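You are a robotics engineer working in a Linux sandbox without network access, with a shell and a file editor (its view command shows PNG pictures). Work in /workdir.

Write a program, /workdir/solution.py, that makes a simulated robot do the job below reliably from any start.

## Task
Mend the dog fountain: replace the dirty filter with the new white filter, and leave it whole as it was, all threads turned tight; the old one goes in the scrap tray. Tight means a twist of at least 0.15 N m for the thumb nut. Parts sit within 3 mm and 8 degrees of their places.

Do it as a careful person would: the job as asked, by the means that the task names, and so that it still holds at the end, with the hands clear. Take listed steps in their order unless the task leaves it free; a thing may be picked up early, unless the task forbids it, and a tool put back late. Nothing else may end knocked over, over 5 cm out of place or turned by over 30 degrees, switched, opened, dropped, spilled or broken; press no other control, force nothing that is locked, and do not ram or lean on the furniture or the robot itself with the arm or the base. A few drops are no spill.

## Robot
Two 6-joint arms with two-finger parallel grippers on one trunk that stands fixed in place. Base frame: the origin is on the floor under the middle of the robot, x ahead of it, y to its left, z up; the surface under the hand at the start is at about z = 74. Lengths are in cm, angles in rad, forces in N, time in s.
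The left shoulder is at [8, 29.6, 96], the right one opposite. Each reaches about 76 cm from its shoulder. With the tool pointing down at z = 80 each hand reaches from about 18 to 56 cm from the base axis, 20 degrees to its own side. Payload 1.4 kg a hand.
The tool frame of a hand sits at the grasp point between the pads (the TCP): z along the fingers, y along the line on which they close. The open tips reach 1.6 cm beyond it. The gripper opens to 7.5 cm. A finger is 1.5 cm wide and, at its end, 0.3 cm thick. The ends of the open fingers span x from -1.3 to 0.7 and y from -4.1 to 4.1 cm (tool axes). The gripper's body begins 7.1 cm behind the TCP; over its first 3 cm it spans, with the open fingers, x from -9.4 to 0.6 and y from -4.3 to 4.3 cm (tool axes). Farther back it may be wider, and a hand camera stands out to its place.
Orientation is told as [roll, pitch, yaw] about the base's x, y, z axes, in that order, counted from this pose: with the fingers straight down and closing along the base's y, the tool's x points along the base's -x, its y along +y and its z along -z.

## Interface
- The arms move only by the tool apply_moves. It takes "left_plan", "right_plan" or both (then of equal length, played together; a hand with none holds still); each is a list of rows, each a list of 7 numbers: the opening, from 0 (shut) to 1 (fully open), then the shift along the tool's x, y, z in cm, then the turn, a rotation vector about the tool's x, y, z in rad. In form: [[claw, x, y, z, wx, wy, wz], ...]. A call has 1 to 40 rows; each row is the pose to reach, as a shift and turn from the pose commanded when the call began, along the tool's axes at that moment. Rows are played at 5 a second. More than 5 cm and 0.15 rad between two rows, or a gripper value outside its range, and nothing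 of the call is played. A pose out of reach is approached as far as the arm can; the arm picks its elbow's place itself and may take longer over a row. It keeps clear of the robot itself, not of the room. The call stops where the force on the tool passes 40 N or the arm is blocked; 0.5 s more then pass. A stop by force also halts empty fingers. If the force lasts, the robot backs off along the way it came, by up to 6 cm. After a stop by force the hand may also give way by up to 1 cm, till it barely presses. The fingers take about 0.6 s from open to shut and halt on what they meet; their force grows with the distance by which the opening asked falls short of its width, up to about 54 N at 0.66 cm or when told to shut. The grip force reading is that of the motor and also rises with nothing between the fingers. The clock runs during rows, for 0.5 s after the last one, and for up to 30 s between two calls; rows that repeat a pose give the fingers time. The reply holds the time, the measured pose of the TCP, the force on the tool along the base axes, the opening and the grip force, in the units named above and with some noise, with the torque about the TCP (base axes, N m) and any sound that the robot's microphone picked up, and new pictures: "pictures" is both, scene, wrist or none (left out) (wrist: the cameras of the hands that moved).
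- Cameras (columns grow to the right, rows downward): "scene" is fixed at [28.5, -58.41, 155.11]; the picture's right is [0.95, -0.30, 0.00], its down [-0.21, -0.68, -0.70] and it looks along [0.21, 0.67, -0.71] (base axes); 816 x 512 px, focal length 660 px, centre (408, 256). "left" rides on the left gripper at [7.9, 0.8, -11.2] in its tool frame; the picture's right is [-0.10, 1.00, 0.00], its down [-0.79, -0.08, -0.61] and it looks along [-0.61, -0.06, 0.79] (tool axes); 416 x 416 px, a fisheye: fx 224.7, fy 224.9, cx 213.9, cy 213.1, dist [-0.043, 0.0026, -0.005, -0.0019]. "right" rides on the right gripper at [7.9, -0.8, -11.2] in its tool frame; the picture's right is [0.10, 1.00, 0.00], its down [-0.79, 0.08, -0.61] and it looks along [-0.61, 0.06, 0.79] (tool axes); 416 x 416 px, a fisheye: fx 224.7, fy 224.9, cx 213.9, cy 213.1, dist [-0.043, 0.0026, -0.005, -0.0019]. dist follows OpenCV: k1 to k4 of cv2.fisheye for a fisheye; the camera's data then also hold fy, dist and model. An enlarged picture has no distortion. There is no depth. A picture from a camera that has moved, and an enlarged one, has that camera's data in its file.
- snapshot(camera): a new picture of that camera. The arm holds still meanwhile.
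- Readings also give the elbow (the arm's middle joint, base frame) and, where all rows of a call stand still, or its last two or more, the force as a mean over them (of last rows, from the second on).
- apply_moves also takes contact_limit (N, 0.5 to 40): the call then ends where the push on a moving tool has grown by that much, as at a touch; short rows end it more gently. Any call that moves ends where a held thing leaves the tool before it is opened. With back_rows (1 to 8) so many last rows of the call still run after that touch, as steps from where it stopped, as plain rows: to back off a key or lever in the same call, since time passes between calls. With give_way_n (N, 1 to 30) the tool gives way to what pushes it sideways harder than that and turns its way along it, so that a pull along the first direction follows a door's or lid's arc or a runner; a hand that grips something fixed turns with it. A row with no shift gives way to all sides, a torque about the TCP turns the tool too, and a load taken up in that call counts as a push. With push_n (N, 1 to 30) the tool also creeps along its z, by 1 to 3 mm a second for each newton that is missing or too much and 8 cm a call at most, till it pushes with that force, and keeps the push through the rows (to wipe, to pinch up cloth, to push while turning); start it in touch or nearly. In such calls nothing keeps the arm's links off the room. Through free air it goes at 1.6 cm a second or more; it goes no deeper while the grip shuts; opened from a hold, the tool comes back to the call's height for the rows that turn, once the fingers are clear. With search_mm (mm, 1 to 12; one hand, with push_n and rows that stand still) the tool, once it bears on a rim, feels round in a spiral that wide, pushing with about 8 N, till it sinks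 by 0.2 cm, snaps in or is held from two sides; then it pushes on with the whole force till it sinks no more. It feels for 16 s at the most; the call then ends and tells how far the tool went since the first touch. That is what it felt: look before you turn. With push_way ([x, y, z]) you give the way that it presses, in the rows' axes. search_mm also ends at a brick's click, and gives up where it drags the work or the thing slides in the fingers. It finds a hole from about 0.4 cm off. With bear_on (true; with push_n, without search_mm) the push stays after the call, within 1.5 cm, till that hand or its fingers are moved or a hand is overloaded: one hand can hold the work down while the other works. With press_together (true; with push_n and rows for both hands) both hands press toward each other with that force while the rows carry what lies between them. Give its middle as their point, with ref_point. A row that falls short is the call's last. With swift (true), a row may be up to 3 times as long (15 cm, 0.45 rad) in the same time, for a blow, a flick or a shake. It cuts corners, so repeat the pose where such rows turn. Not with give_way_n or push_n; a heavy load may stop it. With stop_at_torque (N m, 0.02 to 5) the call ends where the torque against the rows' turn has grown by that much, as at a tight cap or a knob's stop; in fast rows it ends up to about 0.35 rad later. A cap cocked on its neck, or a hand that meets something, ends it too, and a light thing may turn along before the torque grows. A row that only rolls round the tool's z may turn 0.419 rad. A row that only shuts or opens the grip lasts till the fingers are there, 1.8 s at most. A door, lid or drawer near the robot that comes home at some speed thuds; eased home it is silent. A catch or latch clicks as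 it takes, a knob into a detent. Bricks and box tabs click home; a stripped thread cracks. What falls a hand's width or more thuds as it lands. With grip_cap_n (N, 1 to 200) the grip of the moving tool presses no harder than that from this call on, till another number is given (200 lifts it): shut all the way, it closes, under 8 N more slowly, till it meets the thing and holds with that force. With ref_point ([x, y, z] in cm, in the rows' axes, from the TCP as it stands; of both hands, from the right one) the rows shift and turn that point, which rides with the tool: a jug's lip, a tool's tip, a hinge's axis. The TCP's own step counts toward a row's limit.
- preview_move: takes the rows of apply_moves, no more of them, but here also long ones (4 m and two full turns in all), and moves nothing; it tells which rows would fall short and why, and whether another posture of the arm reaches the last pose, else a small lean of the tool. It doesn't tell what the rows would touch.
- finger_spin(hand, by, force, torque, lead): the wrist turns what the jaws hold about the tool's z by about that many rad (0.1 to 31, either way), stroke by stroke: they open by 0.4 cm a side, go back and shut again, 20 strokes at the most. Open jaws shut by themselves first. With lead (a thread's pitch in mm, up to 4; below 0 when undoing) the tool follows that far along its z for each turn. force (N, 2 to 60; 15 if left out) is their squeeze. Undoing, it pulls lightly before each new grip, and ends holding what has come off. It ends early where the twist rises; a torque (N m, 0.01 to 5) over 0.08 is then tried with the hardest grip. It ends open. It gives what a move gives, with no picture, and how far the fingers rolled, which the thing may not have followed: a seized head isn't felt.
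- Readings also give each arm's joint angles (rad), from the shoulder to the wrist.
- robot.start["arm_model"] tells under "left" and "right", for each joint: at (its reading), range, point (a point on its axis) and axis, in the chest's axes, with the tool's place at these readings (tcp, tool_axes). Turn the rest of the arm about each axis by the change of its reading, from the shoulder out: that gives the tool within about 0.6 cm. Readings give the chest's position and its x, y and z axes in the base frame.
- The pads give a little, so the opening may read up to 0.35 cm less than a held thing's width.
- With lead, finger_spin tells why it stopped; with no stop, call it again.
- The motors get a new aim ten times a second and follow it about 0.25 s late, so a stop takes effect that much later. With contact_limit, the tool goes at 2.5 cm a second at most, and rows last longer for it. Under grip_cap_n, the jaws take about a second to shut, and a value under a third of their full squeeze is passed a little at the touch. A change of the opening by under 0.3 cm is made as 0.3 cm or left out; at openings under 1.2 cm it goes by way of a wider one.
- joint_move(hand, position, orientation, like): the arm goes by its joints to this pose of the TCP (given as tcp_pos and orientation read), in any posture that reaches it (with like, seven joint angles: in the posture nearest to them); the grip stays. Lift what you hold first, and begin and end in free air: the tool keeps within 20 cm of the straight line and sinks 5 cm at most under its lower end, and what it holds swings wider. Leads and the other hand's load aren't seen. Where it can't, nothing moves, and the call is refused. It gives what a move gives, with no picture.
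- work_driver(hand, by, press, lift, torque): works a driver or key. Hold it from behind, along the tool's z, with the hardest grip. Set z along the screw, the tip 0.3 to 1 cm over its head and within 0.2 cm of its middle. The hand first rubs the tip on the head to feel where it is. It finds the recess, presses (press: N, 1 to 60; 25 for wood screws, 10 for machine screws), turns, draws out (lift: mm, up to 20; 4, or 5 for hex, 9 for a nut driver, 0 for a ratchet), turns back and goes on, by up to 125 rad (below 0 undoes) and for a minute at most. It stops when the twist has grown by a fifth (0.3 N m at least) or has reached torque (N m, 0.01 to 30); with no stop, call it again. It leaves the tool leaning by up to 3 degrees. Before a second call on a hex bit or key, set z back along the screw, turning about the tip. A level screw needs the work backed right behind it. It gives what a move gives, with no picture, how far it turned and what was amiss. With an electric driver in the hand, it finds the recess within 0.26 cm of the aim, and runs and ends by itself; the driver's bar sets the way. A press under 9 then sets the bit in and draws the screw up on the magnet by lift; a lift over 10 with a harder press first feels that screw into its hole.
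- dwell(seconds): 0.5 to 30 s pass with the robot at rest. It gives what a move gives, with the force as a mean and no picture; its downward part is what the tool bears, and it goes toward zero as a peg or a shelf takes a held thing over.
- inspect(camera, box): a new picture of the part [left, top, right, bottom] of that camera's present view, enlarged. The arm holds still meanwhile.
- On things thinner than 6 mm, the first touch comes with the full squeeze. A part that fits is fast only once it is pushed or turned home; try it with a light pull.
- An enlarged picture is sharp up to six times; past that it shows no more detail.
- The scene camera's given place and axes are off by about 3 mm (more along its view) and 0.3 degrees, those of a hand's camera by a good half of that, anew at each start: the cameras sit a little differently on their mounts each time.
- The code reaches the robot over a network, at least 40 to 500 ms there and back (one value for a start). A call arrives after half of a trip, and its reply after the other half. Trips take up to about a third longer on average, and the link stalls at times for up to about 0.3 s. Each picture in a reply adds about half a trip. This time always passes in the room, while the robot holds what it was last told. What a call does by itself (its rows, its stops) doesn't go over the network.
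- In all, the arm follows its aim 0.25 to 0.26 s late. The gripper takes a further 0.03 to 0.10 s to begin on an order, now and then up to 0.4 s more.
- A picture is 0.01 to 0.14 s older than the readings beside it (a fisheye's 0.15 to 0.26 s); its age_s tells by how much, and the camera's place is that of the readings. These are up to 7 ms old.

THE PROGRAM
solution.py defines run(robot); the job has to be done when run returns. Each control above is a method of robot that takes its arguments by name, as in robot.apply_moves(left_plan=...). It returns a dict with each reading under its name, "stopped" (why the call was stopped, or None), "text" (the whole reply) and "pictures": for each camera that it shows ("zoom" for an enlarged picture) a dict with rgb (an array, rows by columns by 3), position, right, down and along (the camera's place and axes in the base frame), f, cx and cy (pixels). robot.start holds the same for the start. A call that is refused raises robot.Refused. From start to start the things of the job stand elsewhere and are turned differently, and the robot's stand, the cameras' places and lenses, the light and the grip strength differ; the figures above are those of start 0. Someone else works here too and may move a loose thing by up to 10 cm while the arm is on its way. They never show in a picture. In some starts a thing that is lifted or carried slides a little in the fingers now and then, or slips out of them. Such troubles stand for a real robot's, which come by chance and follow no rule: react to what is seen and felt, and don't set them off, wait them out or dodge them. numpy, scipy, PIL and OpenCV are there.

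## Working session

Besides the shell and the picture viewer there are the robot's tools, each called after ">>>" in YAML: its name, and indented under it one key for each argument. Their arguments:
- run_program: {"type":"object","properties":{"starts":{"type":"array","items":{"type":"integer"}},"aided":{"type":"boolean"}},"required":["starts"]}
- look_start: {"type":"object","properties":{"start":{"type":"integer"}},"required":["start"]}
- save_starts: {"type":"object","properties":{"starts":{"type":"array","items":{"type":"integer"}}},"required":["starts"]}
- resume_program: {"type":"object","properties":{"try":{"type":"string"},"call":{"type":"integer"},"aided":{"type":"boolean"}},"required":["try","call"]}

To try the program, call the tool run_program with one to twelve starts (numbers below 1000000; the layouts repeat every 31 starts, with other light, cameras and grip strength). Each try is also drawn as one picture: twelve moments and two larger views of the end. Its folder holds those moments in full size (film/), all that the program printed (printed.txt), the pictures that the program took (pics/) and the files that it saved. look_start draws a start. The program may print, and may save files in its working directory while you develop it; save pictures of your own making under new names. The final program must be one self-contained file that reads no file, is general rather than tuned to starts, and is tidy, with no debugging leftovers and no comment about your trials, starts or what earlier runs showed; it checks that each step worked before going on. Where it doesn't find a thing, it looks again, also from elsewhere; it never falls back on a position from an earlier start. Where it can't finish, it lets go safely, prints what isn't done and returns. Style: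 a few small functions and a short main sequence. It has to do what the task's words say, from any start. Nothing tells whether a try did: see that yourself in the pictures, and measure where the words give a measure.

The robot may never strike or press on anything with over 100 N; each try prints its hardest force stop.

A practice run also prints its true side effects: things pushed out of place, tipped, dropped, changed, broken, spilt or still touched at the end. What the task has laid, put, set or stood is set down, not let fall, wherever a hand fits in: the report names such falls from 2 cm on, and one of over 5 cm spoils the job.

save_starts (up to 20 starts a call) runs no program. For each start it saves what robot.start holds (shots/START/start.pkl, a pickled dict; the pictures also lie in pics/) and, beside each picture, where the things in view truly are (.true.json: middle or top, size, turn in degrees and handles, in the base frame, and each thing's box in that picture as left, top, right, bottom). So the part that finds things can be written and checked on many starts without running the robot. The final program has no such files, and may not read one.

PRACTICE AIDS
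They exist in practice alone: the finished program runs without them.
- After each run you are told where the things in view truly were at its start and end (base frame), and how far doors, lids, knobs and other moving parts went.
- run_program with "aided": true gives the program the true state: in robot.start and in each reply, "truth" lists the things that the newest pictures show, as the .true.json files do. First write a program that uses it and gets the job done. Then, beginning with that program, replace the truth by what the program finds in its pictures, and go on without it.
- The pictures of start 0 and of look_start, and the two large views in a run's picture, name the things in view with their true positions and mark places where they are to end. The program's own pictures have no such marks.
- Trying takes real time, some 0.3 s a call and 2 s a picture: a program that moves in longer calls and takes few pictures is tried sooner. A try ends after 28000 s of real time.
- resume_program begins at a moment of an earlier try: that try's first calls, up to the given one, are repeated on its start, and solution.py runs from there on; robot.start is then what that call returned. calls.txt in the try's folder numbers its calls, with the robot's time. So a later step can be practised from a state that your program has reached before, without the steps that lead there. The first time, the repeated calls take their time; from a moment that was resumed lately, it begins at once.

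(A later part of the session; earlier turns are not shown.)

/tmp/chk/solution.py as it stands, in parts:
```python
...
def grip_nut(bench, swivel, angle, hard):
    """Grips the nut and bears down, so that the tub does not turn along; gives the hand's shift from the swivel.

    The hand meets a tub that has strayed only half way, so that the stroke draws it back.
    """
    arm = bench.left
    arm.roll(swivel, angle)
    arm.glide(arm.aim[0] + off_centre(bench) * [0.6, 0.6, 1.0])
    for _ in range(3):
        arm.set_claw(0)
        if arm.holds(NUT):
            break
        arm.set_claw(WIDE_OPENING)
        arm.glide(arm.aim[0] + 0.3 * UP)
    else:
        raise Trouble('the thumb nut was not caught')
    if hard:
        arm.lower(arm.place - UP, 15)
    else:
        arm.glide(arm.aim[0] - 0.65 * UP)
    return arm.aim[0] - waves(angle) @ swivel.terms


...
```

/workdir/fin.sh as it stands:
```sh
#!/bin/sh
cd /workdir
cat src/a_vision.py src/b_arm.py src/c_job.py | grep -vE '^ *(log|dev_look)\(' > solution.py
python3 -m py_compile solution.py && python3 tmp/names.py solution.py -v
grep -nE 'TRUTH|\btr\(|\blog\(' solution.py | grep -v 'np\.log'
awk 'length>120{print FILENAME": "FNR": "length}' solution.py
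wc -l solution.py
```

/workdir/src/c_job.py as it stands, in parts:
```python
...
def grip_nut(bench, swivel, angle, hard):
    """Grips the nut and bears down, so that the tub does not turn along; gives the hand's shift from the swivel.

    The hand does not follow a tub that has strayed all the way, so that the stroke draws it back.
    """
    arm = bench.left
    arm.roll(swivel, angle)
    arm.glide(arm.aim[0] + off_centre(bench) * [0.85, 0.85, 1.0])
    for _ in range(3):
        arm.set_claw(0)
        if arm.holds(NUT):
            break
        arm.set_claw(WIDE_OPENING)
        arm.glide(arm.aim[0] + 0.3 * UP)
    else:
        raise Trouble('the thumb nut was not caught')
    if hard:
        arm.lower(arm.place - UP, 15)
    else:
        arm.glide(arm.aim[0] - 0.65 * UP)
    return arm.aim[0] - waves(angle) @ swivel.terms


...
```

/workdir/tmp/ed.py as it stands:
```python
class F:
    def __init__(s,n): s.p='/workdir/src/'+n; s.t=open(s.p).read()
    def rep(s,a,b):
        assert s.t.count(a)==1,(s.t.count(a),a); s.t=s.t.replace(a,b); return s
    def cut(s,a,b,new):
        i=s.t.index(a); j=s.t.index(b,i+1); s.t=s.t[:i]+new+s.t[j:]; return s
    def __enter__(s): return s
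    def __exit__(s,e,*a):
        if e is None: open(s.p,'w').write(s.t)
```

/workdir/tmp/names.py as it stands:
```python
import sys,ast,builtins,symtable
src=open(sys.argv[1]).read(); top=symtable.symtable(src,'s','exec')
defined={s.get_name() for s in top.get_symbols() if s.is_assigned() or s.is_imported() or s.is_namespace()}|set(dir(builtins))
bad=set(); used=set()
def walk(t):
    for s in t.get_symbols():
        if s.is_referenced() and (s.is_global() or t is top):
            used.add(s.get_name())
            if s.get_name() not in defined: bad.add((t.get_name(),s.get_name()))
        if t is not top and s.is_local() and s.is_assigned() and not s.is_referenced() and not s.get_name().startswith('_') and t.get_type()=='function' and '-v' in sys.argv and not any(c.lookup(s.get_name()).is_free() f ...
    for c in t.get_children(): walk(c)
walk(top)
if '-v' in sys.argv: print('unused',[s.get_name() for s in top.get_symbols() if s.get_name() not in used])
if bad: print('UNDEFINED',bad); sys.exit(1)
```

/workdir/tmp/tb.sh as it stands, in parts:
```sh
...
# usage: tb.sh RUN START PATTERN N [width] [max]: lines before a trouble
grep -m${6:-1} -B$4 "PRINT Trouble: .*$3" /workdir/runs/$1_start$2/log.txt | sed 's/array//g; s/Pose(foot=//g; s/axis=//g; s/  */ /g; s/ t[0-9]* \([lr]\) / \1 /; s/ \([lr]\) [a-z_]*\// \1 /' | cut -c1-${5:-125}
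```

>>> run_program:
  starts: [91,122,153,81,42,80]
  aided: true

```text
start 91: the program ran to its end; ended at 2328 s after 1150 calls; force stops 0; side effects: none; picture: runs/036_start91/film.png
truly, at the start (base frame, cm): fountain tub middle [53.5, 37.0, 80.3], turned -33.0 degrees; white filter middle [35.7, 21.8, 75.5], turned 0.0 degrees; steel drinking tray middle [53.5, 37.0, 82.7], turned -33.0 degrees; fountain spout middle [53.5, 37.0, 86.1], turned -33.0 degrees; scrap top [40.6, -10.5, 74.4], turned -83.0 degrees; scrap tray middle [40.6, -10.5, 75.5], turned -83.0 degrees; china duck middle [36.5, 62.0, 77.6], turned -86.0 degrees; china owl middle [48.5, 4.0, 78.6], turned -79.0 degrees
truly, at the end (base frame, cm): fountain tub middle [49.8, 29.0, 80.3], turned -34.0 degrees; white filter middle [35.8, 11.3, 75.5], turned -18.0 degrees; steel drinking tray middle [57.7, 52.6, 75.7], turned -8.0 degrees; thumb nut middle [49.8, 29.0, 81.3], turned 45.0 degrees; fountain spout middle [34.8, 41.7, 75.5], turned -8.0 degrees; dirty filter middle [49.8, 29.1, 79.1], turned -82.0 degrees; scrap top [40.6, -10.5, 74.4], turned -83.0 degrees; china owl middle [48.5, 4.0, 78.6], turned -79.0 degrees; fountain leaflet middle [82.7, 32.3, 87.3], turned -97.0 degrees; china duck middle [36.5, 62.0, 77.6], turned -86.0 degrees; scrap tray middle [40.6, -10.5, 75.5], turned -83.0 degrees

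start 122: the program ran to its end; ended at 2466 s after 1150 calls; force stops 0; side effects: none; picture: runs/036_start122/film.png
truly, at the start (base frame, cm): fountain tub middle [53.5, 37.0, 80.3], turned -33.0 degrees; white filter middle [35.7, 21.8, 75.5], turned 0.0 degrees; steel drinking tray middle [53.5, 37.0, 82.7], turned -33.0 degrees; fountain spout middle [53.5, 37.0, 86.1], turned -33.0 degrees; scrap top [40.6, -10.5, 74.4], turned -83.0 degrees; scrap tray middle [40.6, -10.5, 75.5], turned -83.0 degrees; china duck middle [36.5, 62.0, 77.6], turned -86.0 degrees; china owl middle [48.5, 4.0, 78.6], turned -79.0 degrees
truly, at the end (base frame, cm): fountain tub middle [49.5, 27.6, 80.3], turned -53.0 degrees; white filter middle [36.3, 10.7, 75.5], turned -18.0 degrees; steel drinking tray middle [57.8, 52.1, 75.7], turned -8.0 degrees; thumb nut middle [49.5, 27.6, 81.3], turned -48.0 degrees; fountain spout middle [34.8, 41.7, 75.5], turned -8.0 degrees; dirty filter middle [49.6, 27.6, 79.1], turned -120.0 degrees; scrap top [40.6, -10.5, 74.4], turned -83.0 degrees; china owl middle [48.5, 4.0, 78.6], turned -79.0 degrees; fountain leaflet middle [82.7, 32.3, 87.3], turned -97.0 degrees; china duck middle [36.5, 62.0, 77.6], turned -86.0 degrees; scrap tray middle [40.6, -10.5, 75.5], turned -83.0 degrees

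start 153: the program ran to its end; ended at 2337 s after 1143 calls; force stops 0; side effects: none; picture: runs/036_start153/film.png
truly, at the start (base frame, cm): fountain tub middle [53.5, 37.0, 80.3], turned -33.0 degrees; white filter middle [35.7, 21.8, 75.5], turned 0.0 degrees; steel drinking tray middle [53.5, 37.0, 82.7], turned -33.0 degrees; fountain spout middle [53.5, 37.0, 86.1], turned -33.0 degrees; scrap top [40.6, -10.5, 74.4], turned -83.0 degrees; scrap tray middle [40.6, -10.5, 75.5], turned -83.0 degrees; china duck middle [36.5, 62.0, 77.6], turned -86.0 degrees; china owl middle [48.5, 4.0, 78.6], turned -79.0 degrees
truly, at the end (base frame, cm): fountain tub middle [49.9, 28.5, 80.3], turned -51.0 degrees; white filter middle [36.4, 11.3, 75.5], turned -17.0 degrees; steel drinking tray middle [57.8, 52.1, 75.7], turned -8.0 degrees; thumb nut middle [49.9, 28.5, 81.3], turned -52.0 degrees; fountain spout middle [34.8, 41.7, 75.5], turned -7.0 degrees; dirty filter middle [49.9, 28.6, 79.1], turned -79.0 degrees; scrap top [40.6, -10.5, 74.4], turned -83.0 degrees; china owl middle [48.5, 4.0, 78.6], turned -79.0 degrees; fountain leaflet middle [82.7, 32.3, 87.3], turned -97.0 degrees; scrap tray middle [40.6, -10.5, 75.5], turned -83.0 degrees

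start 81: the program ran to its end; ended at 2183 s after 1097 calls; force stops 0; side effects: none; picture: runs/036_start81/film.png
truly, at the start (base frame, cm): fountain tub middle [45.8, 20.4, 80.3], turned -92.0 degrees; white filter middle [44.6, 3.8, 75.5], turned -58.0 degrees; steel drinking tray middle [45.8, 20.4, 82.7], turned -92.0 degrees; fountain spout middle [45.8, 20.4, 86.1], turned -92.0 degrees; scrap top [46.7, -20.6, 74.4], turned -107.0 degrees; china owl middle [48.5, -6.0, 78.6], turned -79.0 degrees; scrap tray middle [46.7, -20.6, 75.5], turned -107.0 degrees; china duck middle [36.5, 52.0, 77.6], turned -86.0 degrees
truly, at the end (base frame, cm): fountain tub middle [49.0, 19.2, 80.3], turned -89.0 degrees; white filter middle [31.6, 6.1, 75.5], turned -67.0 degrees; steel drinking tray middle [55.4, 43.5, 75.7], turned -60.0 degrees; thumb nut middle [49.0, 19.2, 81.3], turned 14.0 degrees; fountain spout middle [33.0, 33.2, 75.5], turned -70.0 degrees; dirty filter middle [49.0, 19.4, 79.1], turned 159.0 degrees; scrap top [46.7, -20.6, 74.4], turned -107.0 degrees; china owl middle [48.5, -6.0, 78.6], turned -79.0 degrees; fountain leaflet middle [75.7, 8.4, 87.3], turned -102.0 degrees; scrap tray middle [46.7, -20.6, 75.5], turned -107.0 degrees; china duck middle [36.5, 52.0, 77.6], turned -86.0 degrees

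start 42: the program ran to its end; ended at 2479 s after 1117 calls; force stops 0; side effects: none; picture: runs/036_start42/film.png
truly, at the start (base frame, cm): fountain tub middle [55.2, 18.8, 80.3], turned -116.0 degrees; white filter middle [43.1, -0.8, 75.5], turned -180.0 degrees; steel drinking tray middle [55.2, 18.8, 82.7], turned -116.0 degrees; fountain spout middle [55.2, 18.8, 86.1], turned -116.0 degrees; scrap top [55.2, -21.1, 74.4], turned -84.0 degrees; china owl middle [53.5, -6.0, 78.6], turned -79.0 degrees; china duck middle [41.5, 51.9, 77.6], turned -86.0 degrees; scrap tray middle [55.2, -21.1, 75.5], turned -84.0 degrees
truly, at the end (base frame, cm): fountain tub middle [51.4, 19.8, 80.3], turned -122.0 degrees; white filter middle [43.1, -0.8, 75.5], turned -180.0 degrees; steel drinking tray middle [59.3, 46.1, 75.7], turned -95.0 degrees; thumb nut middle [51.4, 19.8, 81.3], turned -101.0 degrees; fountain spout middle [37.1, 36.4, 75.5], turned -95.0 degrees; dirty filter middle [51.3, 19.9, 79.1], turned -153.0 degrees; scrap top [55.2, -21.1, 74.4], turned -84.0 degrees; china owl middle [53.5, -6.0, 78.6], turned -79.0 degrees; fountain leaflet middle [85.3, 13.9, 87.3], turned -78.0 degrees; china duck middle [41.5, 51.9, 77.6], turned -86.0 degrees; scrap tray middle [55.2, -21.1, 75.5], turned -84.0 degrees

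start 80: the program ran to its end; ended at 2273 s after 1116 calls; force stops 0; side effects: none; picture: runs/036_start80/film.png
truly, at the start (base frame, cm): fountain tub middle [56.0, 13.3, 80.3], turned -27.0 degrees; white filter middle [41.6, -5.4, 75.5], turned -81.0 degrees; steel drinking tray middle [56.0, 13.3, 82.7], turned -27.0 degrees; fountain spout middle [56.0, 13.3, 86.1], turned -27.0 degrees; scrap top [47.4, -26.4, 74.4], turned -83.0 degrees; china duck middle [41.5, 46.9, 77.6], turned -86.0 degrees; china owl middle [53.5, -11.0, 78.6], turned -79.0 degrees; scrap tray middle [47.4, -26.4, 75.5], turned -83.0 degrees
truly, at the end (base frame, cm): fountain tub middle [49.7, 15.7, 80.3], turned -36.0 degrees; white filter middle [41.6, -5.4, 75.5], turned -81.0 degrees; steel drinking tray middle [59.1, 43.3, 75.7], turned 10.0 degrees; thumb nut middle [49.7, 15.7, 81.3], turned -8.0 degrees; fountain spout middle [37.4, 32.4, 75.5], turned -3.0 degrees; dirty filter middle [49.7, 15.8, 79.1], turned -24.0 degrees; scrap top [47.4, -26.4, 74.4], turned -83.0 degrees; china owl middle [53.5, -11.0, 78.6], turned -79.0 degrees; scrap tray middle [47.4, -26.4, 75.5], turned -83.0 degrees; fountain leaflet middle [88.8, 7.6, 87.3], turned -84.0 degrees
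```

```bash
cd /workdir; for s in 91 122 153 81 42 80; do echo -n "$s: "; grep "^RES" runs/036_start$s/log.txt | sed 's/RES//' | tr '\n' '|'; echo; done
```

```text
91:  1.0 uns yaw 1 mv 0.7| 1.0 tig yaw 1 mv 0.4| 0.6 uns yaw 0 mv 0.1| 0.6 tig yaw 1 mv 0.3| 0.85 uns yaw 0 mv 0.6| 0.85 tig yaw -3 mv 0.4|
122:  1.0 uns yaw 1 mv 0.9| 1.0 tig yaw -13 mv 0.9| 0.6 uns yaw 0 mv 0.2| 0.6 tig yaw -2 mv 0.2| 0.85 uns yaw -1 mv 0.8| 0.85 tig yaw -5 mv 0.4|
153:  1.0 uns yaw 1 mv 1.0| 1.0 tig yaw -6 mv 0.6| 0.6 uns yaw -1 mv 0.3| 0.6 tig yaw -11 mv 0.3| 0.85 uns yaw 0 mv 0.3| 0.85 tig yaw -1 mv 0.6|
81:  1.0 uns yaw 1 mv 0.7| 1.0 tig yaw 0 mv 0.8| 0.6 uns yaw -1 mv 0.2| 0.6 tig yaw 1 mv 0.2| 0.85 uns yaw 2 mv 1.0| 0.85 tig yaw 0 mv 0.7|
42:  1.0 uns yaw -1 mv 0.6| 1.0 tig yaw 1 mv 0.8| 0.6 uns yaw 0 mv 0.6| 0.6 tig yaw -3 mv 0.5| 0.85 uns yaw 0 mv 0.9| 0.85 tig yaw 0 mv 0.6|
80:  1.0 uns yaw -2 mv 0.7| 1.0 tig yaw -2 mv 0.8| 0.6 uns yaw -1 mv 0.3| 0.6 tig yaw -7 mv 0.5| 0.85 uns yaw 0 mv 0.8| 0.85 tig yaw -1 mv 0.8|
```

```bash
cd /workdir && cat > tmp/e2.py <<'E'
from ed import F
with F('c_job.py') as f:
    f.rep("[0.6, 0.6, 1.0]","[0.85, 0.85, 1.0]")
    f.rep("The hand meets a tub that has strayed only half way, so that the stroke draws it back.","The hand does not follow a tub that has strayed all the way, so that the stroke draws it back.")
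E
PYTHONPATH=tmp:$PYTHONPATH python3 tmp/e2.py; sh fin.sh; n=$(grep -n "^# ---- Looking about" solution.py | cut -d: -f1); sed -n "$n,$((n+330))p" solution.py
```

```text
unused local headroom back
unused local search_table free
unused ['partial', 'fit', 'run']
1312 solution.py
# ---- Looking about

POSTS = [np.array([29.0, y, TABLE + 31]) for y in (26, 52, 0)]
RIGHT_POST = np.array([29.0, -20, TABLE + 31])
RESTS = {'left': np.array([27.0, 36, TABLE + 26]), 'right': np.array([26.0, -36, TABLE + 26])}


class Bench:
    """The arms, and what is known of the things: spots holds the parts that are off the fountain."""

    def __init__(self, robot):
        readings = dict(robot.start)
        self.left, self.right = Arm(robot, 'left', readings), Arm(robot, 'right', readings)
        self.home = self.tub = self.ground = self.scrap = self.lost = None
        self.spots = {}

    @property
    def covered(self):
        return TRAY.name not in self.spots


def find(view, part, guess, span, others=(), **freedom):
    """The pose of a part that stands within span of a guess, or None."""
    step = max(0.1, span / 30)
    feet = around(guess, span, step)
    for other in others:
        feet = feet[(apart(feet, other) > 3) | (apart(feet, guess) < 1)]
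    if part is TRAY:
        return fit_holes(view, Pose(search(view, part, feet, 0.5)[0] if span > 2 else guess, UP))
    gap = max(0.25, step, part.radius / 12)
    foot, score = search(view, part, feet, gap)
    pose, quality = fit_rings(view, part, Pose(foot, UP), max(0.5, 1.6 * gap), **freedom)
    return pose if score * quality > (0.35 if span > 2 else 0.18) else None


def close_look(arm, part, foot):
    return arm.look() if part is TRAY else arm.look(foot + part.height / 2 * UP, part.radius + 2)


def look_from(arm, post):
    arm.lift()
    arm.set_claw(FULL_OPENING)
    arm.move(post, arm.facing(post, swing=-0.8 * arm.bearing(post)), 3)
    return arm.look()


def look_down(arm, spot):
    """Looks at a spot from above; a hand that leans far stays short of it, to keep it in view."""
    axes = arm.reaching(spot)
    arm.travel(np.r_[spot[:2], CARRY] - 17 * max(0.0, lean_of(axes) - LEAN) * arm.outward(spot), axes)
    return arm.look()


def rest(arm):
    if np.linalg.norm(arm.place - RESTS[arm.hand]) > 5:
        arm.travel(RESTS[arm.hand], arm.facing(RESTS[arm.hand]), 3)


def survey(bench):
    rest(bench.right)
    bench.ground = Ground([look_from(bench.left, post) for post in POSTS])


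def tub_pose(bench, view, guess):
    """The pose of the tub, seen by its rim or by the tray that covers it, or None."""
    for span in (2, 12):
        if not bench.covered:
            pose = find(view, TUB, guess, span, tilt=0.05)
        elif pose := find(view, TRAY, guess + TRAY.seat * UP, span):
            pose = Pose(pose.foot - TRAY.seat * pose.axis, pose.axis)
        if pose:
            return pose
    return None


def see_fountain(bench, arm):
    """Where the fountain stands for this arm, whose readings are set right by it."""
    pose = tub_pose(bench, arm.look(), bench.tub)
    if not pose:
        raise Trouble('the fountain is not to be seen')
    return arm.calibrate_lean(pose)


def search_fountain(bench):
    """Looks for the fountain from afar."""
    part, height = (TRAY, TRAY.seat) if bench.covered else (TUB, 0.0)
    for post in POSTS:
        view = look_from(bench.left, post)
        foot, score = search(view, part, GRID[28:100:2, ::2].reshape(-1, 3) + height * UP, 1.5)
        if score > 0.6:
            bench.tub = foot - height * UP
            return
    raise Trouble('the fountain is not to be seen')


def hover(bench):
    """Brings the left hand over the riser."""
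    arm = bench.left
    for _ in range(4):
        guess = bench.tub
        arm.travel(np.r_[guess[:2], CARRY], arm.reaching(guess))
        try:
            bench.tub = see_fountain(bench, arm)
        except Trouble:
            if arm.part:
                raise
            search_fountain(bench)
            continue
        if apart(bench.tub, guess) < 1.5:
            return
    raise Trouble('the fountain is not to be found')


def find_fountain(bench):
    rest(bench.right)
    search_fountain(bench)
    hover(bench)
    bench.home = bench.tub


def height_on_riser(bench, part):
    """How far above its seat a part is seen to sit level on the riser, or None."""
    if part is TRAY:
        pose = find(look_down(bench.left, bench.tub), TRAY, bench.tub + TRAY.seat * UP, 2)
        return pose.foot[2] - TABLE - TRAY.seat if pose and pose.axis[2] > np.cos(0.08) else None
    hover(bench)
    seat, model = bench.tub + part.seat * UP, ON_RISER.get(part.name, part)
    view = close_look(bench.left, part, seat)
    feet = np.vstack([around(seat + rise * UP, 0.1, 0.1) for rise in np.arange(-0.5, 3.0, 0.1)])
    foot, score = search(view, model, feet, 0.12)
    _, quality = fit_rings(view, model, Pose(foot, UP), 0.2, rise=0.05)
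    return foot[2] - seat[2] if score * quality > 0.22 else None


def search_table(bench, part):
    """Where the last survey shows a part."""
    free = bench.ground.edge > 2
    for name, spot in bench.spots.items():
        free &= (apart(GRID, spot) > 5) | (name == part.name)
    free &= apart(GRID, bench.tub) > TUB.radius + 1
    found = [search(view, part, GRID[free], 1.5 if part is TRAY else 0.5) for view in bench.ground.views]
    foot, score = max(found, key=lambda hit: hit[1])
    if score < 0.6:
        raise Trouble(f'the {part.name} is not to be seen')
    return foot


def see_from_above(bench, arm, part):
    """Looks for a part round its last known spot."""
    guess = bench.spots[part.name]
    others = [spot for name, spot in bench.spots.items() if name != part.name]
    view = look_down(arm, guess)
    return (part is TRAY and find(view, part, guess, 2)) or find(view, part, guess, 12, others)


def locate(bench, arm, part):
    """Finds a part on the table: round its last known spot, or else anywhere."""
    pose = see_from_above(bench, arm, part)
    if not pose:
        survey(bench)
        bench.spots[part.name] = search_table(bench, part)
        if arm is bench.right:
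            rest(bench.left)
        pose = see_from_above(bench, arm, part)
    if not pose:
        raise Trouble(f'the {part.name} is not to be seen')
    bench.ground = bench.ground.changed(bench.spots[part.name], part.radius + 1, False)
    bench.spots[part.name] = np.r_[pose.foot[:2], TABLE]
    return pose.foot


# ---- Choosing places

SWINGS = np.radians([0, 15, -15, 30, -30, 45, -45, 60, -60])


def best_swing(bench, arm, spot, lean):
    """The turn of the hand that keeps its camera and its fingers clear of what stands round a spot."""
    yaws = arm.bearing(spot) + SWINGS
    across = 4.5 * np.stack([-np.sin(yaws), np.cos(yaws), 0 * yaws], -1)
    spare = [bench.ground.headroom(spot, yaws), arm.reach(lean, SWINGS) + 2 - arm.distance(spot),
             bench.ground.room(spot + across) - 1.5, bench.ground.room(spot - across) - 1.5]
    return SWINGS[np.argmax(np.minimum(np.min(spare, axis=0), 0.8) - 0.5 * abs(SWINGS))]


def free_spot(bench, ground, part, arms):
    """A place on the table where a part has room and these arms can take it."""
    spare = [ground.room(GRID) - max(part.radius + 2, 6.5), ground.edge - part.radius - 1.5]
    for arm in arms:
        distance = arm.distance(GRID)
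        spare += [ground.headroom(GRID, arm.bearing(GRID)), arm.reach(LEAN + 0.12) - distance, distance - 25]
    spare = np.min(spare, axis=0)
    best = np.unravel_index(np.argmax(np.minimum(spare, 2.0) - 0.02 * apart(GRID, bench.tub)), spare.shape)
    if spare[best] < -1.5:
        raise Trouble(f'there is no room for the {part.name}')
    return GRID[best]


def parking_spot(bench, part):
    """A free spot for a part that leaves room for the others that are still to come off."""
    ground = bench.ground.changed(bench.tub, TRAY.radius, True)
    for each in (TRAY, OLD_FILTER, NEW_FILTER, SPOUT, NUT):
        spot = bench.spots.get(each.name)
        if spot is None:
            spot = free_spot(bench, ground, each, [bench.left, bench.right][:1 + (each is OLD_FILTER)])
        if each is part:
            return spot
        ground = ground.changed(spot, each.radius, True)


def work_spot(bench, ground):
    """The nearest place where the left hand can stand upright over the fountain and the right one reaches it."""
    ground = ground.changed(bench.tub + 1.5 * bench.left.outward(bench.tub), TRAY.radius + 3.5, False)
    way = [ground.room(bench.tub + share * (GRID - bench.tub)) - TRAY.radius - 1.5 for share in (0.4, 0.7, 1.0)]
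    reach = [bench.left.reach(0) + 1.5 - bench.left.distance(GRID), 73 - bench.right.distance(GRID)]
    spare = np.min([*way, *reach, ground.edge - TRAY.radius], axis=0)
    return GRID[np.unravel_index(np.argmax(np.minimum(spare, 0.5) - 0.1 * apart(GRID, bench.tub)), spare.shape)]


# ---- Picking and placing

def open_for(arm, part):
    arm.set_claw(part.width + 1.6)


def feel_table(arm, part, foot):
    """Sinks to the table round a flat part and sees it from there, where its height is known by touch."""
    arm.lower(foot - UP, step=0.2)
    foot = np.r_[foot[:2], arm.tip[2]]
    pose = find(close_look(arm, part, foot), part, foot, 1.2, rise=0.01)
    return pose.foot if pose else foot


def grip(arm, part, foot, axes):
    """Takes a part from above and notes how it sits in the hand."""
    arm.move(foot + (part.height + 1.6) * UP, axes, 0.25)
    if part is NUT and foot[2] < TABLE + 3:
        foot = feel_table(arm, part, foot)
        arm.move(np.r_[foot[:2], arm.place[2] + 0.25], within=0.15)
    else:
        arm.lower(foot + part.grip_height * UP, step=0.5)
    arm.set_claw(0)
    if not arm.holds(part):
        open_for(arm, part)
        raise Trouble(f'the {part.name} was not caught')
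    arm.note_load(part, Pose(foot, UP))


def release(arm):
    part, arm.part = arm.part, None
    arm.glide(np.r_[arm.aim[0][:2], arm.place[2]])
    open_for(arm, part)
    arm.lift()


def see_load(arm):
    """Sees how the held part really sits in the hand."""
    view = close_look(arm, arm.part, arm.load.foot)
    if arm.part is TRAY:
        pose = fit_holes(view, arm.load)
    else:
        pose, quality = fit_rings(view, arm.part, arm.load, tilt=0.05, rise=0.08)
        pose = pose if quality > 0.35 else None
    if pose:
        arm.note_load(arm.part, pose)


def pick(bench, arm, part, goal, most_lean=1.0):
    """Picks a part up from the table, with a lean that reaches the goal too."""
    arm.lift()
    open_for(arm, part)
    foot = locate(bench, arm, part)
    lean = arm.lean_for(foot, goal)
    if lean > most_lean:
        raise Trouble(f'the {part.name} is out of reach')
    axes = arm.facing(foot, lean, best_swing(bench, arm, foot, lean))
    arm.travel(foot + (part.height + 3.5) * UP, axes, 0.5)
    pose = find(close_look(arm, part, foot), part, foot, 1.5)
    if not pose:
        raise Trouble(f'the {part.name} is no longer where it was seen')
    grip(arm, part, pose.foot, axes)
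    arm.lift()


def touch_force(part):
    return 4.0 if part is TRAY else 6.5


def put(bench, arm, spot):
    """Sets the held part down on the table or in the scrap tray."""
    part, axes = arm.part, arm.levelled(spot, best_swing(bench, arm, spot, lean_of(arm.levelled(spot))))
    if not arm.reaches(spot, axes):
        raise Trouble(f'the place for the {part.name} is out of reach')
    arm.travel(np.r_[spot[:2], CARRY], axes)
    see_load(arm)
    place = spot + arm.place - arm.load.foot
    arm.move(place + 1.5 * UP, within=0.5)
    if not arm.lower(place - 3 * UP, touch_force(part)):
        raise Trouble(f'the {part.name} did not come down on anything')
    bench.spots[part.name] = spot
    release(arm)


def carry(bench, arm, part, spot):
    pick(bench, arm, part, spot)
    put(bench, arm, spot)


# ---- The fountain as a whole

def press_home(arm):
    """Presses the held spout down till it snaps in."""
    for _ in range(15):
        if arm.sound == 'snap' or arm.push > 30:
            break
        arm.glide(arm.aim[0] - 0.2 * UP)


def grip_spout(bench, goal):
    arm = bench.left
    open_for(arm, SPOUT)
    grip(arm, SPOUT, bench.tub + SPOUT.seat * UP, arm.facing(bench.tub, arm.lean_for(bench.tub, goal)))


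def secure_spout(bench):
    """Presses the spout home again if it was not heard to snap in, or to pop out since."""
    if bench.left.sound == 'pop':
        hover(bench)
        grip_spout(bench, bench.tub)
        press_home(bench.left)
        release(bench.left)
```

```bash
cd /workdir && ls && wc -l solution.py && grep -n "def secure_spout" -A 22 solution.py && cat fin.sh
```

```text
__pycache__
b.sh
bak
fin.sh
pics
runs
shots
solution.py
src
start0
tmp
1312 solution.py
946:def secure_spout(bench):
947-    """Presses the spout home again if it was not heard to snap in, or to pop out since."""
948-    if bench.left.sound == 'pop':
949-        hover(bench)
950-        grip_spout(bench, bench.tub)
951-        press_home(bench.left)
952-        release(bench.left)
953-    if bench.left.sound == 'pop':
954-        raise Trouble('the spout does not snap in')
955-
956-
957-def move_fountain(bench, foot):
958-    """Moves the whole fountain, held by its spout just off the table."""
959-    arm = bench.left
960-    secure_spout(bench)
961-    hover(bench)
962-    if apart(bench.tub, foot) > 1.5:
963-        grip_spout(bench, foot)
964-        if not arm.ease_up(1.7) or arm.sound == 'pop':
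965-            raise Trouble('the fountain does not come up by its spout')
966-        arm.move(np.r_[foot[:2], arm.place[2]], within=0.6, pace=0.5)
967-        bench.tub = np.r_[arm.load.foot[:2], TABLE]
968-        arm.lower(arm.place - 3 * UP, 3.0)
#!/bin/sh
cd /workdir
cat src/a_vision.py src/b_arm.py src/c_job.py | grep -vE '^ *(log|dev_look)\(' > solution.py
python3 -m py_compile solution.py && python3 tmp/names.py solution.py -v
grep -nE 'TRUTH|\btr\(|\blog\(' solution.py | grep -v 'np\.log'
awk 'length>120{print FILENAME": "FNR": "length}' solution.py
wc -l solution.py
```

```bash
cd /workdir && sed -n 1,420p solution.py
```

```text
"""Changes the filter of the dog fountain.

Every part of the fountain is round, so a part is modelled as a few rings about one axis and
is found by fitting those rings to the edges in a picture. The left hand does the work, leaning
outward for reach; the right hand holds the fountain down and serves the scrap tray.
Lengths are in cm, angles in rad, forces in N.
"""
from collections import namedtuple
from contextlib import suppress
from copy import copy
from functools import cached_property, partial

import cv2
import numpy as np
from scipy.ndimage import map_coordinates
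from scipy.optimize import least_squares
from scipy.spatial.transform import Rotation

UP = np.array([0.0, 0.0, 1.0])
TABLE = 74.0

# A ring's height counts from the part's foot. Its sign is +1 where the inside is the brighter side
# in the given shade, -1 where it is the darker one, 0 for either; arc is the half that is seen.
Ring = namedtuple('Ring', 'radius height shade sign arc')
Part = namedtuple('Part', 'name radius height width grip_height seat rings')
Pose = namedtuple('Pose', 'foot axis')

FILTER_HOLE = Ring(0.98, 3.0, 'red', -1, 'all')
SPOUT = Part('spout', 2.3, 3.05, 4.4, 2.55, 10.55,
             [Ring(2.27, 2.95, 'white', 0, 'far'), Ring(2.3, 2.78, 'white', 0, 'near'),
              Ring(0.23, 2.8, 'white', -1, 'all')])
TRAY = Part('drinking tray', 10.4, 3.5, 3.1, 2.95, 7.0, [Ring(10.4, 1.15, 'white', 1, 'all')])
NUT = Part('thumb nut', 1.75, 1.35, 3.3, 0.85, 6.6,
           [Ring(1.71, 1.22, 'blue', 0, 'far'), Ring(1.73, 0.06, 'blue', 0, 'near'),
            Ring(0.76, 1.35, 'red', -1, 'all')])
OLD_FILTER = Part('dirty filter', 2.55, 3.0, 4.8, 2.0, 3.6,
                  [Ring(2.55, 2.78, 'red', 1, 'near'), Ring(2.55, 0.2, 'red', -1, 'near'), FILTER_HOLE])
NEW_FILTER = Part('white filter', 2.55, 3.0, 4.8, 2.0, 3.6,
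                  [Ring(2.55, 3.0, 'white', 1, 'far'), Ring(2.55, 2.78, 'white', 1, 'near'), FILTER_HOLE])
TUB = Part('tub', 10.0, 12.6, 20.0, 0.0, 0.0, [Ring(10.0, 7.8, 'blue', 1, 'all')])
HOLE_RADIUS, HOLE_HEIGHT, HOLE_COUNT = 8.18, 0.2, 36

# Against other grounds than the table, other rings show.
NUT_ON_FILTER = NUT._replace(rings=[Ring(1.73, 0.06, 'red', -1, 'near')])
OLD_FILTER_ON_DARK = OLD_FILTER._replace(rings=OLD_FILTER.rings[::2])
ON_RISER = {NUT.name: NUT_ON_FILTER, OLD_FILTER.name: OLD_FILTER_ON_DARK}

FINGER_ROW = 200
CELL = 0.5
GRID = np.stack(np.meshgrid(np.arange(16, 76, CELL), np.arange(-50, 80, CELL), [TABLE], indexing='ij'), -1)[:, :, 0]


class Trouble(Exception):
    """A step did not work."""


# ---- Geometry

def unit(v):
    return v / np.linalg.norm(v, axis=-1, keepdims=True)


def apart(a, b):
    """The level distance between points."""
    return np.linalg.norm(a[..., :2] - b[..., :2], axis=-1)


def turn(rotvec):
    return Rotation.from_rotvec(rotvec).as_matrix()


def righting(axis):
    """The shortest turn that sets an axis upright, as a rotation vector."""
    return np.cross(axis, UP) / np.sinc(np.arccos(min(axis[2], 1.0)) / np.pi)


def circle(axis, angles):
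    """Unit vectors round an axis."""
    first = unit(np.cross([0.0, 1.0, 0.0], axis))
    return np.cos(angles)[:, None] * first + np.sin(angles)[:, None] * np.cross(axis, first)


def leaning(slope):
    return unit(np.array([slope[0], slope[1], 1.0]))


# ---- Finding things in pictures

class View:
    """A picture with the place and the axes of its camera."""

    def __init__(self, picture, position=None, axes=None):
        self.rgb = picture['rgb'].astype(np.float32)
        self.position = np.array(picture['position'] if position is None else position, float)
        self.axes = np.array([picture[k] for k in ('right', 'down', 'along')] if axes is None else axes, float)
        self.focal = np.array([picture['f'], picture.get('fy', picture['f'])])
        self.centre = np.array([picture['cx'], picture['cy']]) - 0.5
        self.dist = picture.get('dist')

    def bend(self, angle):
        return 1 + sum(k * angle ** (2 * i + 2) for i, k in enumerate(self.dist))

    def project(self, points):
        c = (points - self.position) @ self.axes.T
        if self.dist is None:
            scale = 1 / np.maximum(c[..., 2], 1e-3)
        else:
            off = np.hypot(c[..., 0], c[..., 1]) + 1e-9
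            angle = np.minimum(np.arctan2(off, c[..., 2]), 1.4)
            scale = angle * self.bend(angle) / off
        return c[..., :2] * scale[..., None] * self.focal + self.centre

    def rays(self, pixels):
        xy = (pixels - self.centre) / self.focal
        off = np.linalg.norm(xy, axis=-1, keepdims=True) + 1e-9
        angle = np.arctan(off)
        for _ in range(0 if self.dist is None else 8):
            angle = off / self.bend(angle)
        return np.concatenate([xy / off * np.sin(angle), np.cos(angle)], -1) @ self.axes

    def on_plane(self, pixels, point, normal=UP):
        rays = self.rays(pixels)
        return self.position + rays * ((point - self.position) @ normal / np.minimum(rays @ normal, -1e-3))[..., None]

    @cached_property
    def shades(self):
        """Brightness and colour on a logarithmic scale."""
        red, _, blue = np.moveaxis(np.log(cv2.GaussianBlur(self.rgb, (0, 0), 0.7) + 25), 2, 0)
        return {'white': np.minimum(red, blue), 'red': red, 'blue': blue - red}

    def ring_points(self, ring, pose, count):
        """Points of the visible arc of a ring, as their outward directions."""
        outward = circle(pose.axis, np.linspace(0, 2 * np.pi, count, endpoint=False))
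        sight = self.position - pose.foot
        facing = outward @ unit(sight - pose.axis * (sight @ pose.axis))
        return outward[{'all': facing > -2, 'near': facing > 0.3, 'far': facing < 0.1}[ring.arc]]


def sample(image, pixels):
    return map_coordinates(image, [pixels[..., 1], pixels[..., 0]], order=1, cval=np.nan)


def around(point, span, step):
    """A level grid of points about a point."""
    offsets = np.arange(-span, span + 1e-6, step)
    return point + np.stack(np.meshgrid(offsets, offsets, [0.0]), -1).reshape(-1, 3)


def search(view, part, feet, gap):
    """Of many feet, the one where the weakest of the part's rings shows best, with its score up to 1."""
    scores = []
    for ring in part.rings:
        outward = view.ring_points(ring, Pose(feet.mean(0), UP), 24)
        half = min(gap, 0.7 * ring.radius)
        inner, outer = (sample(view.shades[ring.shade], view.project(feet[:, None] + ring.height * UP + r * outward))
                        for r in (ring.radius - half, ring.radius + half))
        contrast = np.nan_to_num(inner - outer)
        scores.append(np.clip(contrast * ring.sign if ring.sign else abs(contrast), -0.3, 0.3).mean(1) / 0.3)
    score = (np.min(scores, 0) + np.mean(scores, 0)) / 2
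    return feet[score.argmax()], score.max()


def ring_edges(view, part, pose, reach):
    """For points of the part's rings: the point, and the nearest strong edge across the ring."""
    found, total = [], 0
    for ring in part.rings:
        image, outward = view.shades[ring.shade], view.ring_points(ring, pose, 120 if ring.radius > 0.5 else 24)
        points = pose.foot + ring.height * pose.axis + ring.radius * outward
        pixels = view.project(points)
        across = unit(view.project(points + 0.01 * np.cross(pose.axis, outward)) - pixels)[:, ::-1] * [1, -1]
        across *= np.sign(((view.project(points + 0.01 * outward) - pixels) * across).sum(1))[:, None]
        scale = view.focal[0] / np.linalg.norm(pose.foot - view.position)
        length = max(2.0, min(reach, ring.radius) * scale)
        steps = np.arange(-length, length + 0.5, 0.5)
        line = pixels[:, None] + steps[:, None] * across[:, None]
        fall = np.nan_to_num(sample(image, line - across[:, None]) - sample(image, line + across[:, None]))
        fall = fall * ring.sign if ring.sign else abs(fall)
        best = (fall * np.exp(-(steps / length) ** 2)).argmax(1).clip(1, len(steps) - 2)
        low, mid, high = (fall[np.arange(len(best)), best + k] for k in (-1, 0, 1))
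        shift = steps[best] + 0.25 * np.clip((high - low) / np.maximum(2 * mid - low - high, 1e-6), -1, 1)
        keep = mid > 0.04
        total += np.isfinite(sample(image, pixels)).sum()
        rows = np.column_stack([outward * ring.radius, np.full(len(best), ring.height), across,
                                pixels + shift[:, None] * across])
        found.append(rows[keep])
    return np.vstack(found), max(total, 1)


def fit_rings(view, part, guess, reach=0.5, tilt=1e-3, rise=0.3):
    """Refines a pose by the edges of its rings; gives it with the share of the rings that fit."""
    pose, start = guess, np.r_[guess.foot, guess.axis[:2] / guess.axis[2]]
    x, scale = start, view.focal[0] / np.linalg.norm(guess.foot - view.position)
    for length in (reach, 0.6 * reach, 0.2, 0.12, 0.08):
        edges, total = ring_edges(view, part, pose, length)
        if len(edges) < 12:
            return guess, 0.0
        former, soft = pose.axis, max(0.6, 0.25 * length * scale)

        def misfit(x):
            axis = leaning(x[3:])
            points = x[:3] + edges[:, :3] @ turn(np.cross(former, axis)).T + edges[:, 3:4] * axis
            error = ((view.project(points) - edges[:, 6:8]) * edges[:, 4:6]).sum(1) / soft
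            error = np.sign(error) * np.sqrt(np.log1p(error ** 2))
            return np.r_[error, (x - start) / [0.5, 0.5, rise, tilt, tilt]]

        result = least_squares(misfit, x, x_scale=[1, 1, 1, 0.1, 0.1], max_nfev=25)
        x = result.x
        pose = Pose(x[:3], leaning(x[3:]))
    return pose, (abs(result.fun[:-5]) < 1.1).sum() / total


def dark_dots(view, size):
    """The middles of the small dark spots on a bright ground."""
    grey = view.rgb.mean(2)
    kernel = cv2.getStructuringElement(cv2.MORPH_ELLIPSE, (size, size))
    ground = cv2.morphologyEx(grey, cv2.MORPH_CLOSE, kernel)
    depth = (ground - grey) / (ground + 20)
    _, labels, stats, _ = cv2.connectedComponentsWithStats((depth > 0.22).astype(np.uint8))
    dots = []
    for label, (x, y, w, h, area) in enumerate(stats[1:], 1):
        if area >= max(2, 0.5 * w * h) and max(w, h) < min(size, 3 * min(w, h) + 2):
            rows, cols = np.nonzero(labels[y:y + h, x:x + w] == label)
            weight = depth[rows + y, cols + x] - 0.2
            dots.append([x + cols @ weight / weight.sum(), y + rows @ weight / weight.sum()])
    return np.array(dots).reshape(-1, 2)


def fit_holes(view, guess, span=2.0):
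    """The pose of the drinking tray from its ring of holes, or None."""
    scale = view.focal[0] / np.linalg.norm(guess.foot - view.position)
    dots = dark_dots(view, 2 * int(0.5 * scale + 2) + 1)
    grid, trials = around(np.zeros(3), span, 0.25), []
    for rise in np.arange(-2.5, 2.6, 0.5):
        middle = guess.foot + (HOLE_HEIGHT + rise) * guess.axis
        gap = np.linalg.norm(view.on_plane(dots, middle, guess.axis) - (middle + grid)[:, None], axis=2) - HOLE_RADIUS
        votes = np.exp(-(gap / 0.3) ** 2).sum(1)
        trials.append((votes.max(), middle + grid[votes.argmax()], abs(gap[votes.argmax()]) < 0.9))
    _, middle, near = max(trials, key=lambda trial: trial[0])
    if near.sum() < 10:
        return None
    dots = dots[near]

    def spokes(x):
        return view.on_plane(dots, x[:3], leaning(x[3:5])) - x[:3]

    def holes(x):
        angles = x[5] + np.arange(HOLE_COUNT) * 2 * np.pi / HOLE_COUNT
        return view.project(x[:3] + HOLE_RADIUS * circle(leaning(x[3:5]), angles))

    start = np.r_[middle, guess.axis[:2] / guess.axis[2]]
    x = least_squares(lambda x: np.r_[np.linalg.norm(spokes(x), axis=1) - HOLE_RADIUS, 0.3 * (x - start)[3:]],
                      start, loss='cauchy', f_scale=0.1).x
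    east, north = circle(leaning(x[3:]), np.array([0, np.pi / 2])) @ spokes(x).T
    x = np.r_[x, np.angle(np.exp(1j * HOLE_COUNT * np.arctan2(north, east)).sum()) / HOLE_COUNT]
    for soft in (2.0, 1.0, 0.4):
        match = np.linalg.norm(dots[:, None] - holes(x), axis=2).argmin(1)
        x = least_squares(lambda x: (holes(x)[match] - dots).ravel(), x, loss='cauchy', f_scale=soft).x
    good = (np.linalg.norm(holes(x)[match] - dots, axis=1) < 0.8).sum()
    if good < max(10, 0.6 * len(dots)):
        return None
    axis = leaning(x[3:5])
    return Pose(x[:3] - HOLE_HEIGHT * axis, axis)


def fingertip(red, pixel, zoom=6, half=16):
    """The pixel of a dark fingertip that points up in the picture, near a guess, or None."""
    warp = np.array([[zoom, 0, zoom * (half - pixel[0])], [0, zoom, zoom * (half - pixel[1])]])
    patch = cv2.warpAffine(red, warp, (2 * half * zoom, 2 * half * zoom), flags=cv2.INTER_CUBIC)
    dark, light = np.percentile(patch[-4 * zoom:], 10), np.median(patch[:8 * zoom])
    _, labels, stats, _ = cv2.connectedComponentsWithStats((patch < (dark + light) / 2).astype(np.uint8))
    if light < 1.6 * dark + 10 or len(stats) < 2:
        return None
    finger = 1 + stats[1:, cv2.CC_STAT_AREA].argmax()
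    top = stats[finger, cv2.CC_STAT_TOP]
    cols = np.nonzero(labels[top:top + 3 * zoom] == finger)[1]
    offset = np.array([cols.mean(), top]) / zoom - half
    return pixel + offset if np.linalg.norm(offset) < 9 and np.ptp(cols) < 7 * zoom else None


def from_above(view, height=0.0):
    """A view laid out on the table's grid: how far it differs from the table in two hues and in brightness."""
    pixels = view.project(GRID + height * UP).astype(np.float32)
    rgb = cv2.remap(cv2.GaussianBlur(view.rgb, (0, 0), 1.0), pixels[..., 0], pixels[..., 1], cv2.INTER_LINEAR)
    red, green, blue = np.moveaxis(np.log(rgb + 6), 2, 0)
    colour = np.dstack([red - green, green - blue, green])
    wood = (red - blue > 0.3) & (GRID[..., 0] > 30) & (pixels[..., 1] < FINGER_ROW)
    return colour - (np.median(colour[wood], axis=0) if wood.any() else 9.0), pixels


def depth_in(mask):
    """How far each cell of a mask lies from its border."""
    return CELL * cv2.distanceTransform(np.pad(mask, 1).astype(np.uint8), cv2.DIST_L2, 5)[1:-1, 1:-1]


def largest(mask):
    count, labels, stats, _ = cv2.connectedComponentsWithStats(mask.astype(np.uint8))
    return labels == 1 + stats[1:, cv2.CC_STAT_AREA].argmax() if count > 1 else mask


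class Ground:
    """A map of the table top and of what stands on it."""

    SLACK = 1.5

    def __init__(self, views):
        self.views, rooms = views, []
        for view in views:
            colour = from_above(view)[0]
            other = (abs(colour[..., 0]) > 0.06) | (abs(colour[..., 1]) > 0.085) | (colour[..., 2] < -0.7)
            rooms.append(depth_in(cv2.medianBlur(other.astype(np.uint8), 3) == 0))
        bare = largest(np.max(rooms, axis=0) > self.SLACK)
        if not bare.any():
            raise Trouble('the table is not to be seen')
        hull = cv2.convexHull(cv2.findNonZero(bare.astype(np.uint8)))
        table = cv2.fillConvexPoly(np.zeros(bare.shape, np.uint8), hull, 1) > 0
        self.edge = depth_in(table) + self.SLACK * table
        self.taken = ~bare & (self.edge > 2 + self.SLACK)

    def changed(self, point, radius, taken):
        """The map with a round patch taken or set free."""
        other = copy(self)
        other.taken = np.where(apart(GRID, point) < radius + self.SLACK, taken, self.taken)
        return other

    def room(self, points):
        """How far points lie from the nearest thing."""
        distances = CELL * cv2.distanceTransform((~self.taken).astype(np.uint8), cv2.DIST_L2, 5)
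        cells = np.moveaxis((points - GRID[0, 0])[..., :2] / CELL, -1, 0)
        return map_coordinates(distances, cells, order=1, mode='nearest') + self.SLACK

    def headroom(self, points, yaw):
        """The room to spare for the wrist and the camera, which hang behind a hand that reaches down to points."""
        back = -np.stack([np.cos(yaw), np.sin(yaw), 0 * yaw], -1)
        return np.min([self.room(points + step * back) for step in (9, 12, 15)], axis=0) - 4.5


def dark_box(view):
    """The cells of the grid on which a dark box as high as the scrap tray is seen to stand."""
    dark = np.ones(GRID.shape[:2], bool)
    for height in (0.4, 2.6):
        colour, pixels = from_above(view, height)
        warm, yellow, bright = np.moveaxis(colour, -1, 0)
        dark &= (bright < -0.45) & (warm < -0.1) & (yellow < -0.18) & (warm + yellow > -0.9)
        dark &= (abs(pixels - 208) < 200).all(-1) & (np.linalg.norm(pixels - 208, axis=-1) < 225)
    return cv2.morphologyEx(dark.astype(np.uint8), cv2.MORPH_CLOSE, np.ones((3, 3))) > 0


def find_scrap_tray(view, within):
    """The middle of the scrap tray among some cells of the grid, or None."""
    cores = depth_in(dark_box(view)) > 3.0
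    count, labels = cv2.connectedComponents(cores.astype(np.uint8))
    for label in range(1, count):
        cells = labels == label
        _, sides, _ = cv2.minAreaRect(GRID[cells][:, :2].astype(np.float32))
        if within[cells].all() and 3 < min(sides) and max(sides) < 13:
            return GRID[cells].mean(0)
    return None


# ---- The arms

FINGERS_DOWN = np.diag([-1.0, 1.0, -1.0])
PINCH = np.array([-0.3, 0.0, 0.9])
TIP_MARKS = np.array([[0.55, -3.98, 1.55], [0.55, 3.98, 1.55]])
FULL_OPENING = 7.5
LEAN = np.radians(25)
CARRY = TABLE + 17.5

# A swivel is the path on which a hand rolls about an upright axis: waves(angle) @ terms is its aim at each angle.
Swivel = namedtuple('Swivel', 'terms axes')


def waves(angle):
    return np.array([1.0, np.cos(angle), np.sin(angle)])


def lean_of(axes):
    return np.arccos(min(-axes[2, 2], 1.0))


class Arm:
    """One arm, whose readings are corrected by what its camera has seen.

    Its place is the point between the fingertips where a part is pinched; its hold is the pose
    of that part in the hand.
    """

    def __init__(self, robot, hand, readings):
        self.robot, self.hand, self.readings = robot, hand, readings
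        self.base = np.array(robot.start['arm_model'][hand]['point'][0][:2])
        self.claw, self.skew, self.rise = 1.0, np.zeros(3), 0.0
        self.part = self.hold = self.sound = None
        self.sent = self.read('tcp_pos'), self.read_axes
        self.picture = robot.start['pictures'][hand]
        self.mount = (np.array(self.picture['position']) - self.read('tcp_pos')) @ self.read_axes
        self.camera_axes = View(self.picture).axes @ self.read_axes
        self.sightings = [(pixel, []) for pixel in View(self.picture, self.mount, self.camera_axes).project(TIP_MARKS)]
        self.calibrate_mount(self.picture)

    def read(self, name):
        return np.array(self.readings[f'{self.hand}_{name}'])

    def call(self, control, **arguments):
        try:
            reply = getattr(self.robot, control)(**arguments)
        except self.robot.Refused as refusal:
            raise Trouble(f'{control} was refused: {refusal}') from refusal
        self.readings.update(reply)
        self.sound = next((sound for sound in ('pop', 'snap') if f'heard: {sound}' in reply['text']), self.sound)
        return reply

    def bearing(self, point):
        return np.arctan2(point[..., 1] - self.base[1], point[..., 0] - self.base[0])

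    def distance(self, point):
        return apart(point, self.base)

    def outward(self, point):
        return unit((point - np.r_[self.base, 0.0]) * [1, 1, 0])
```

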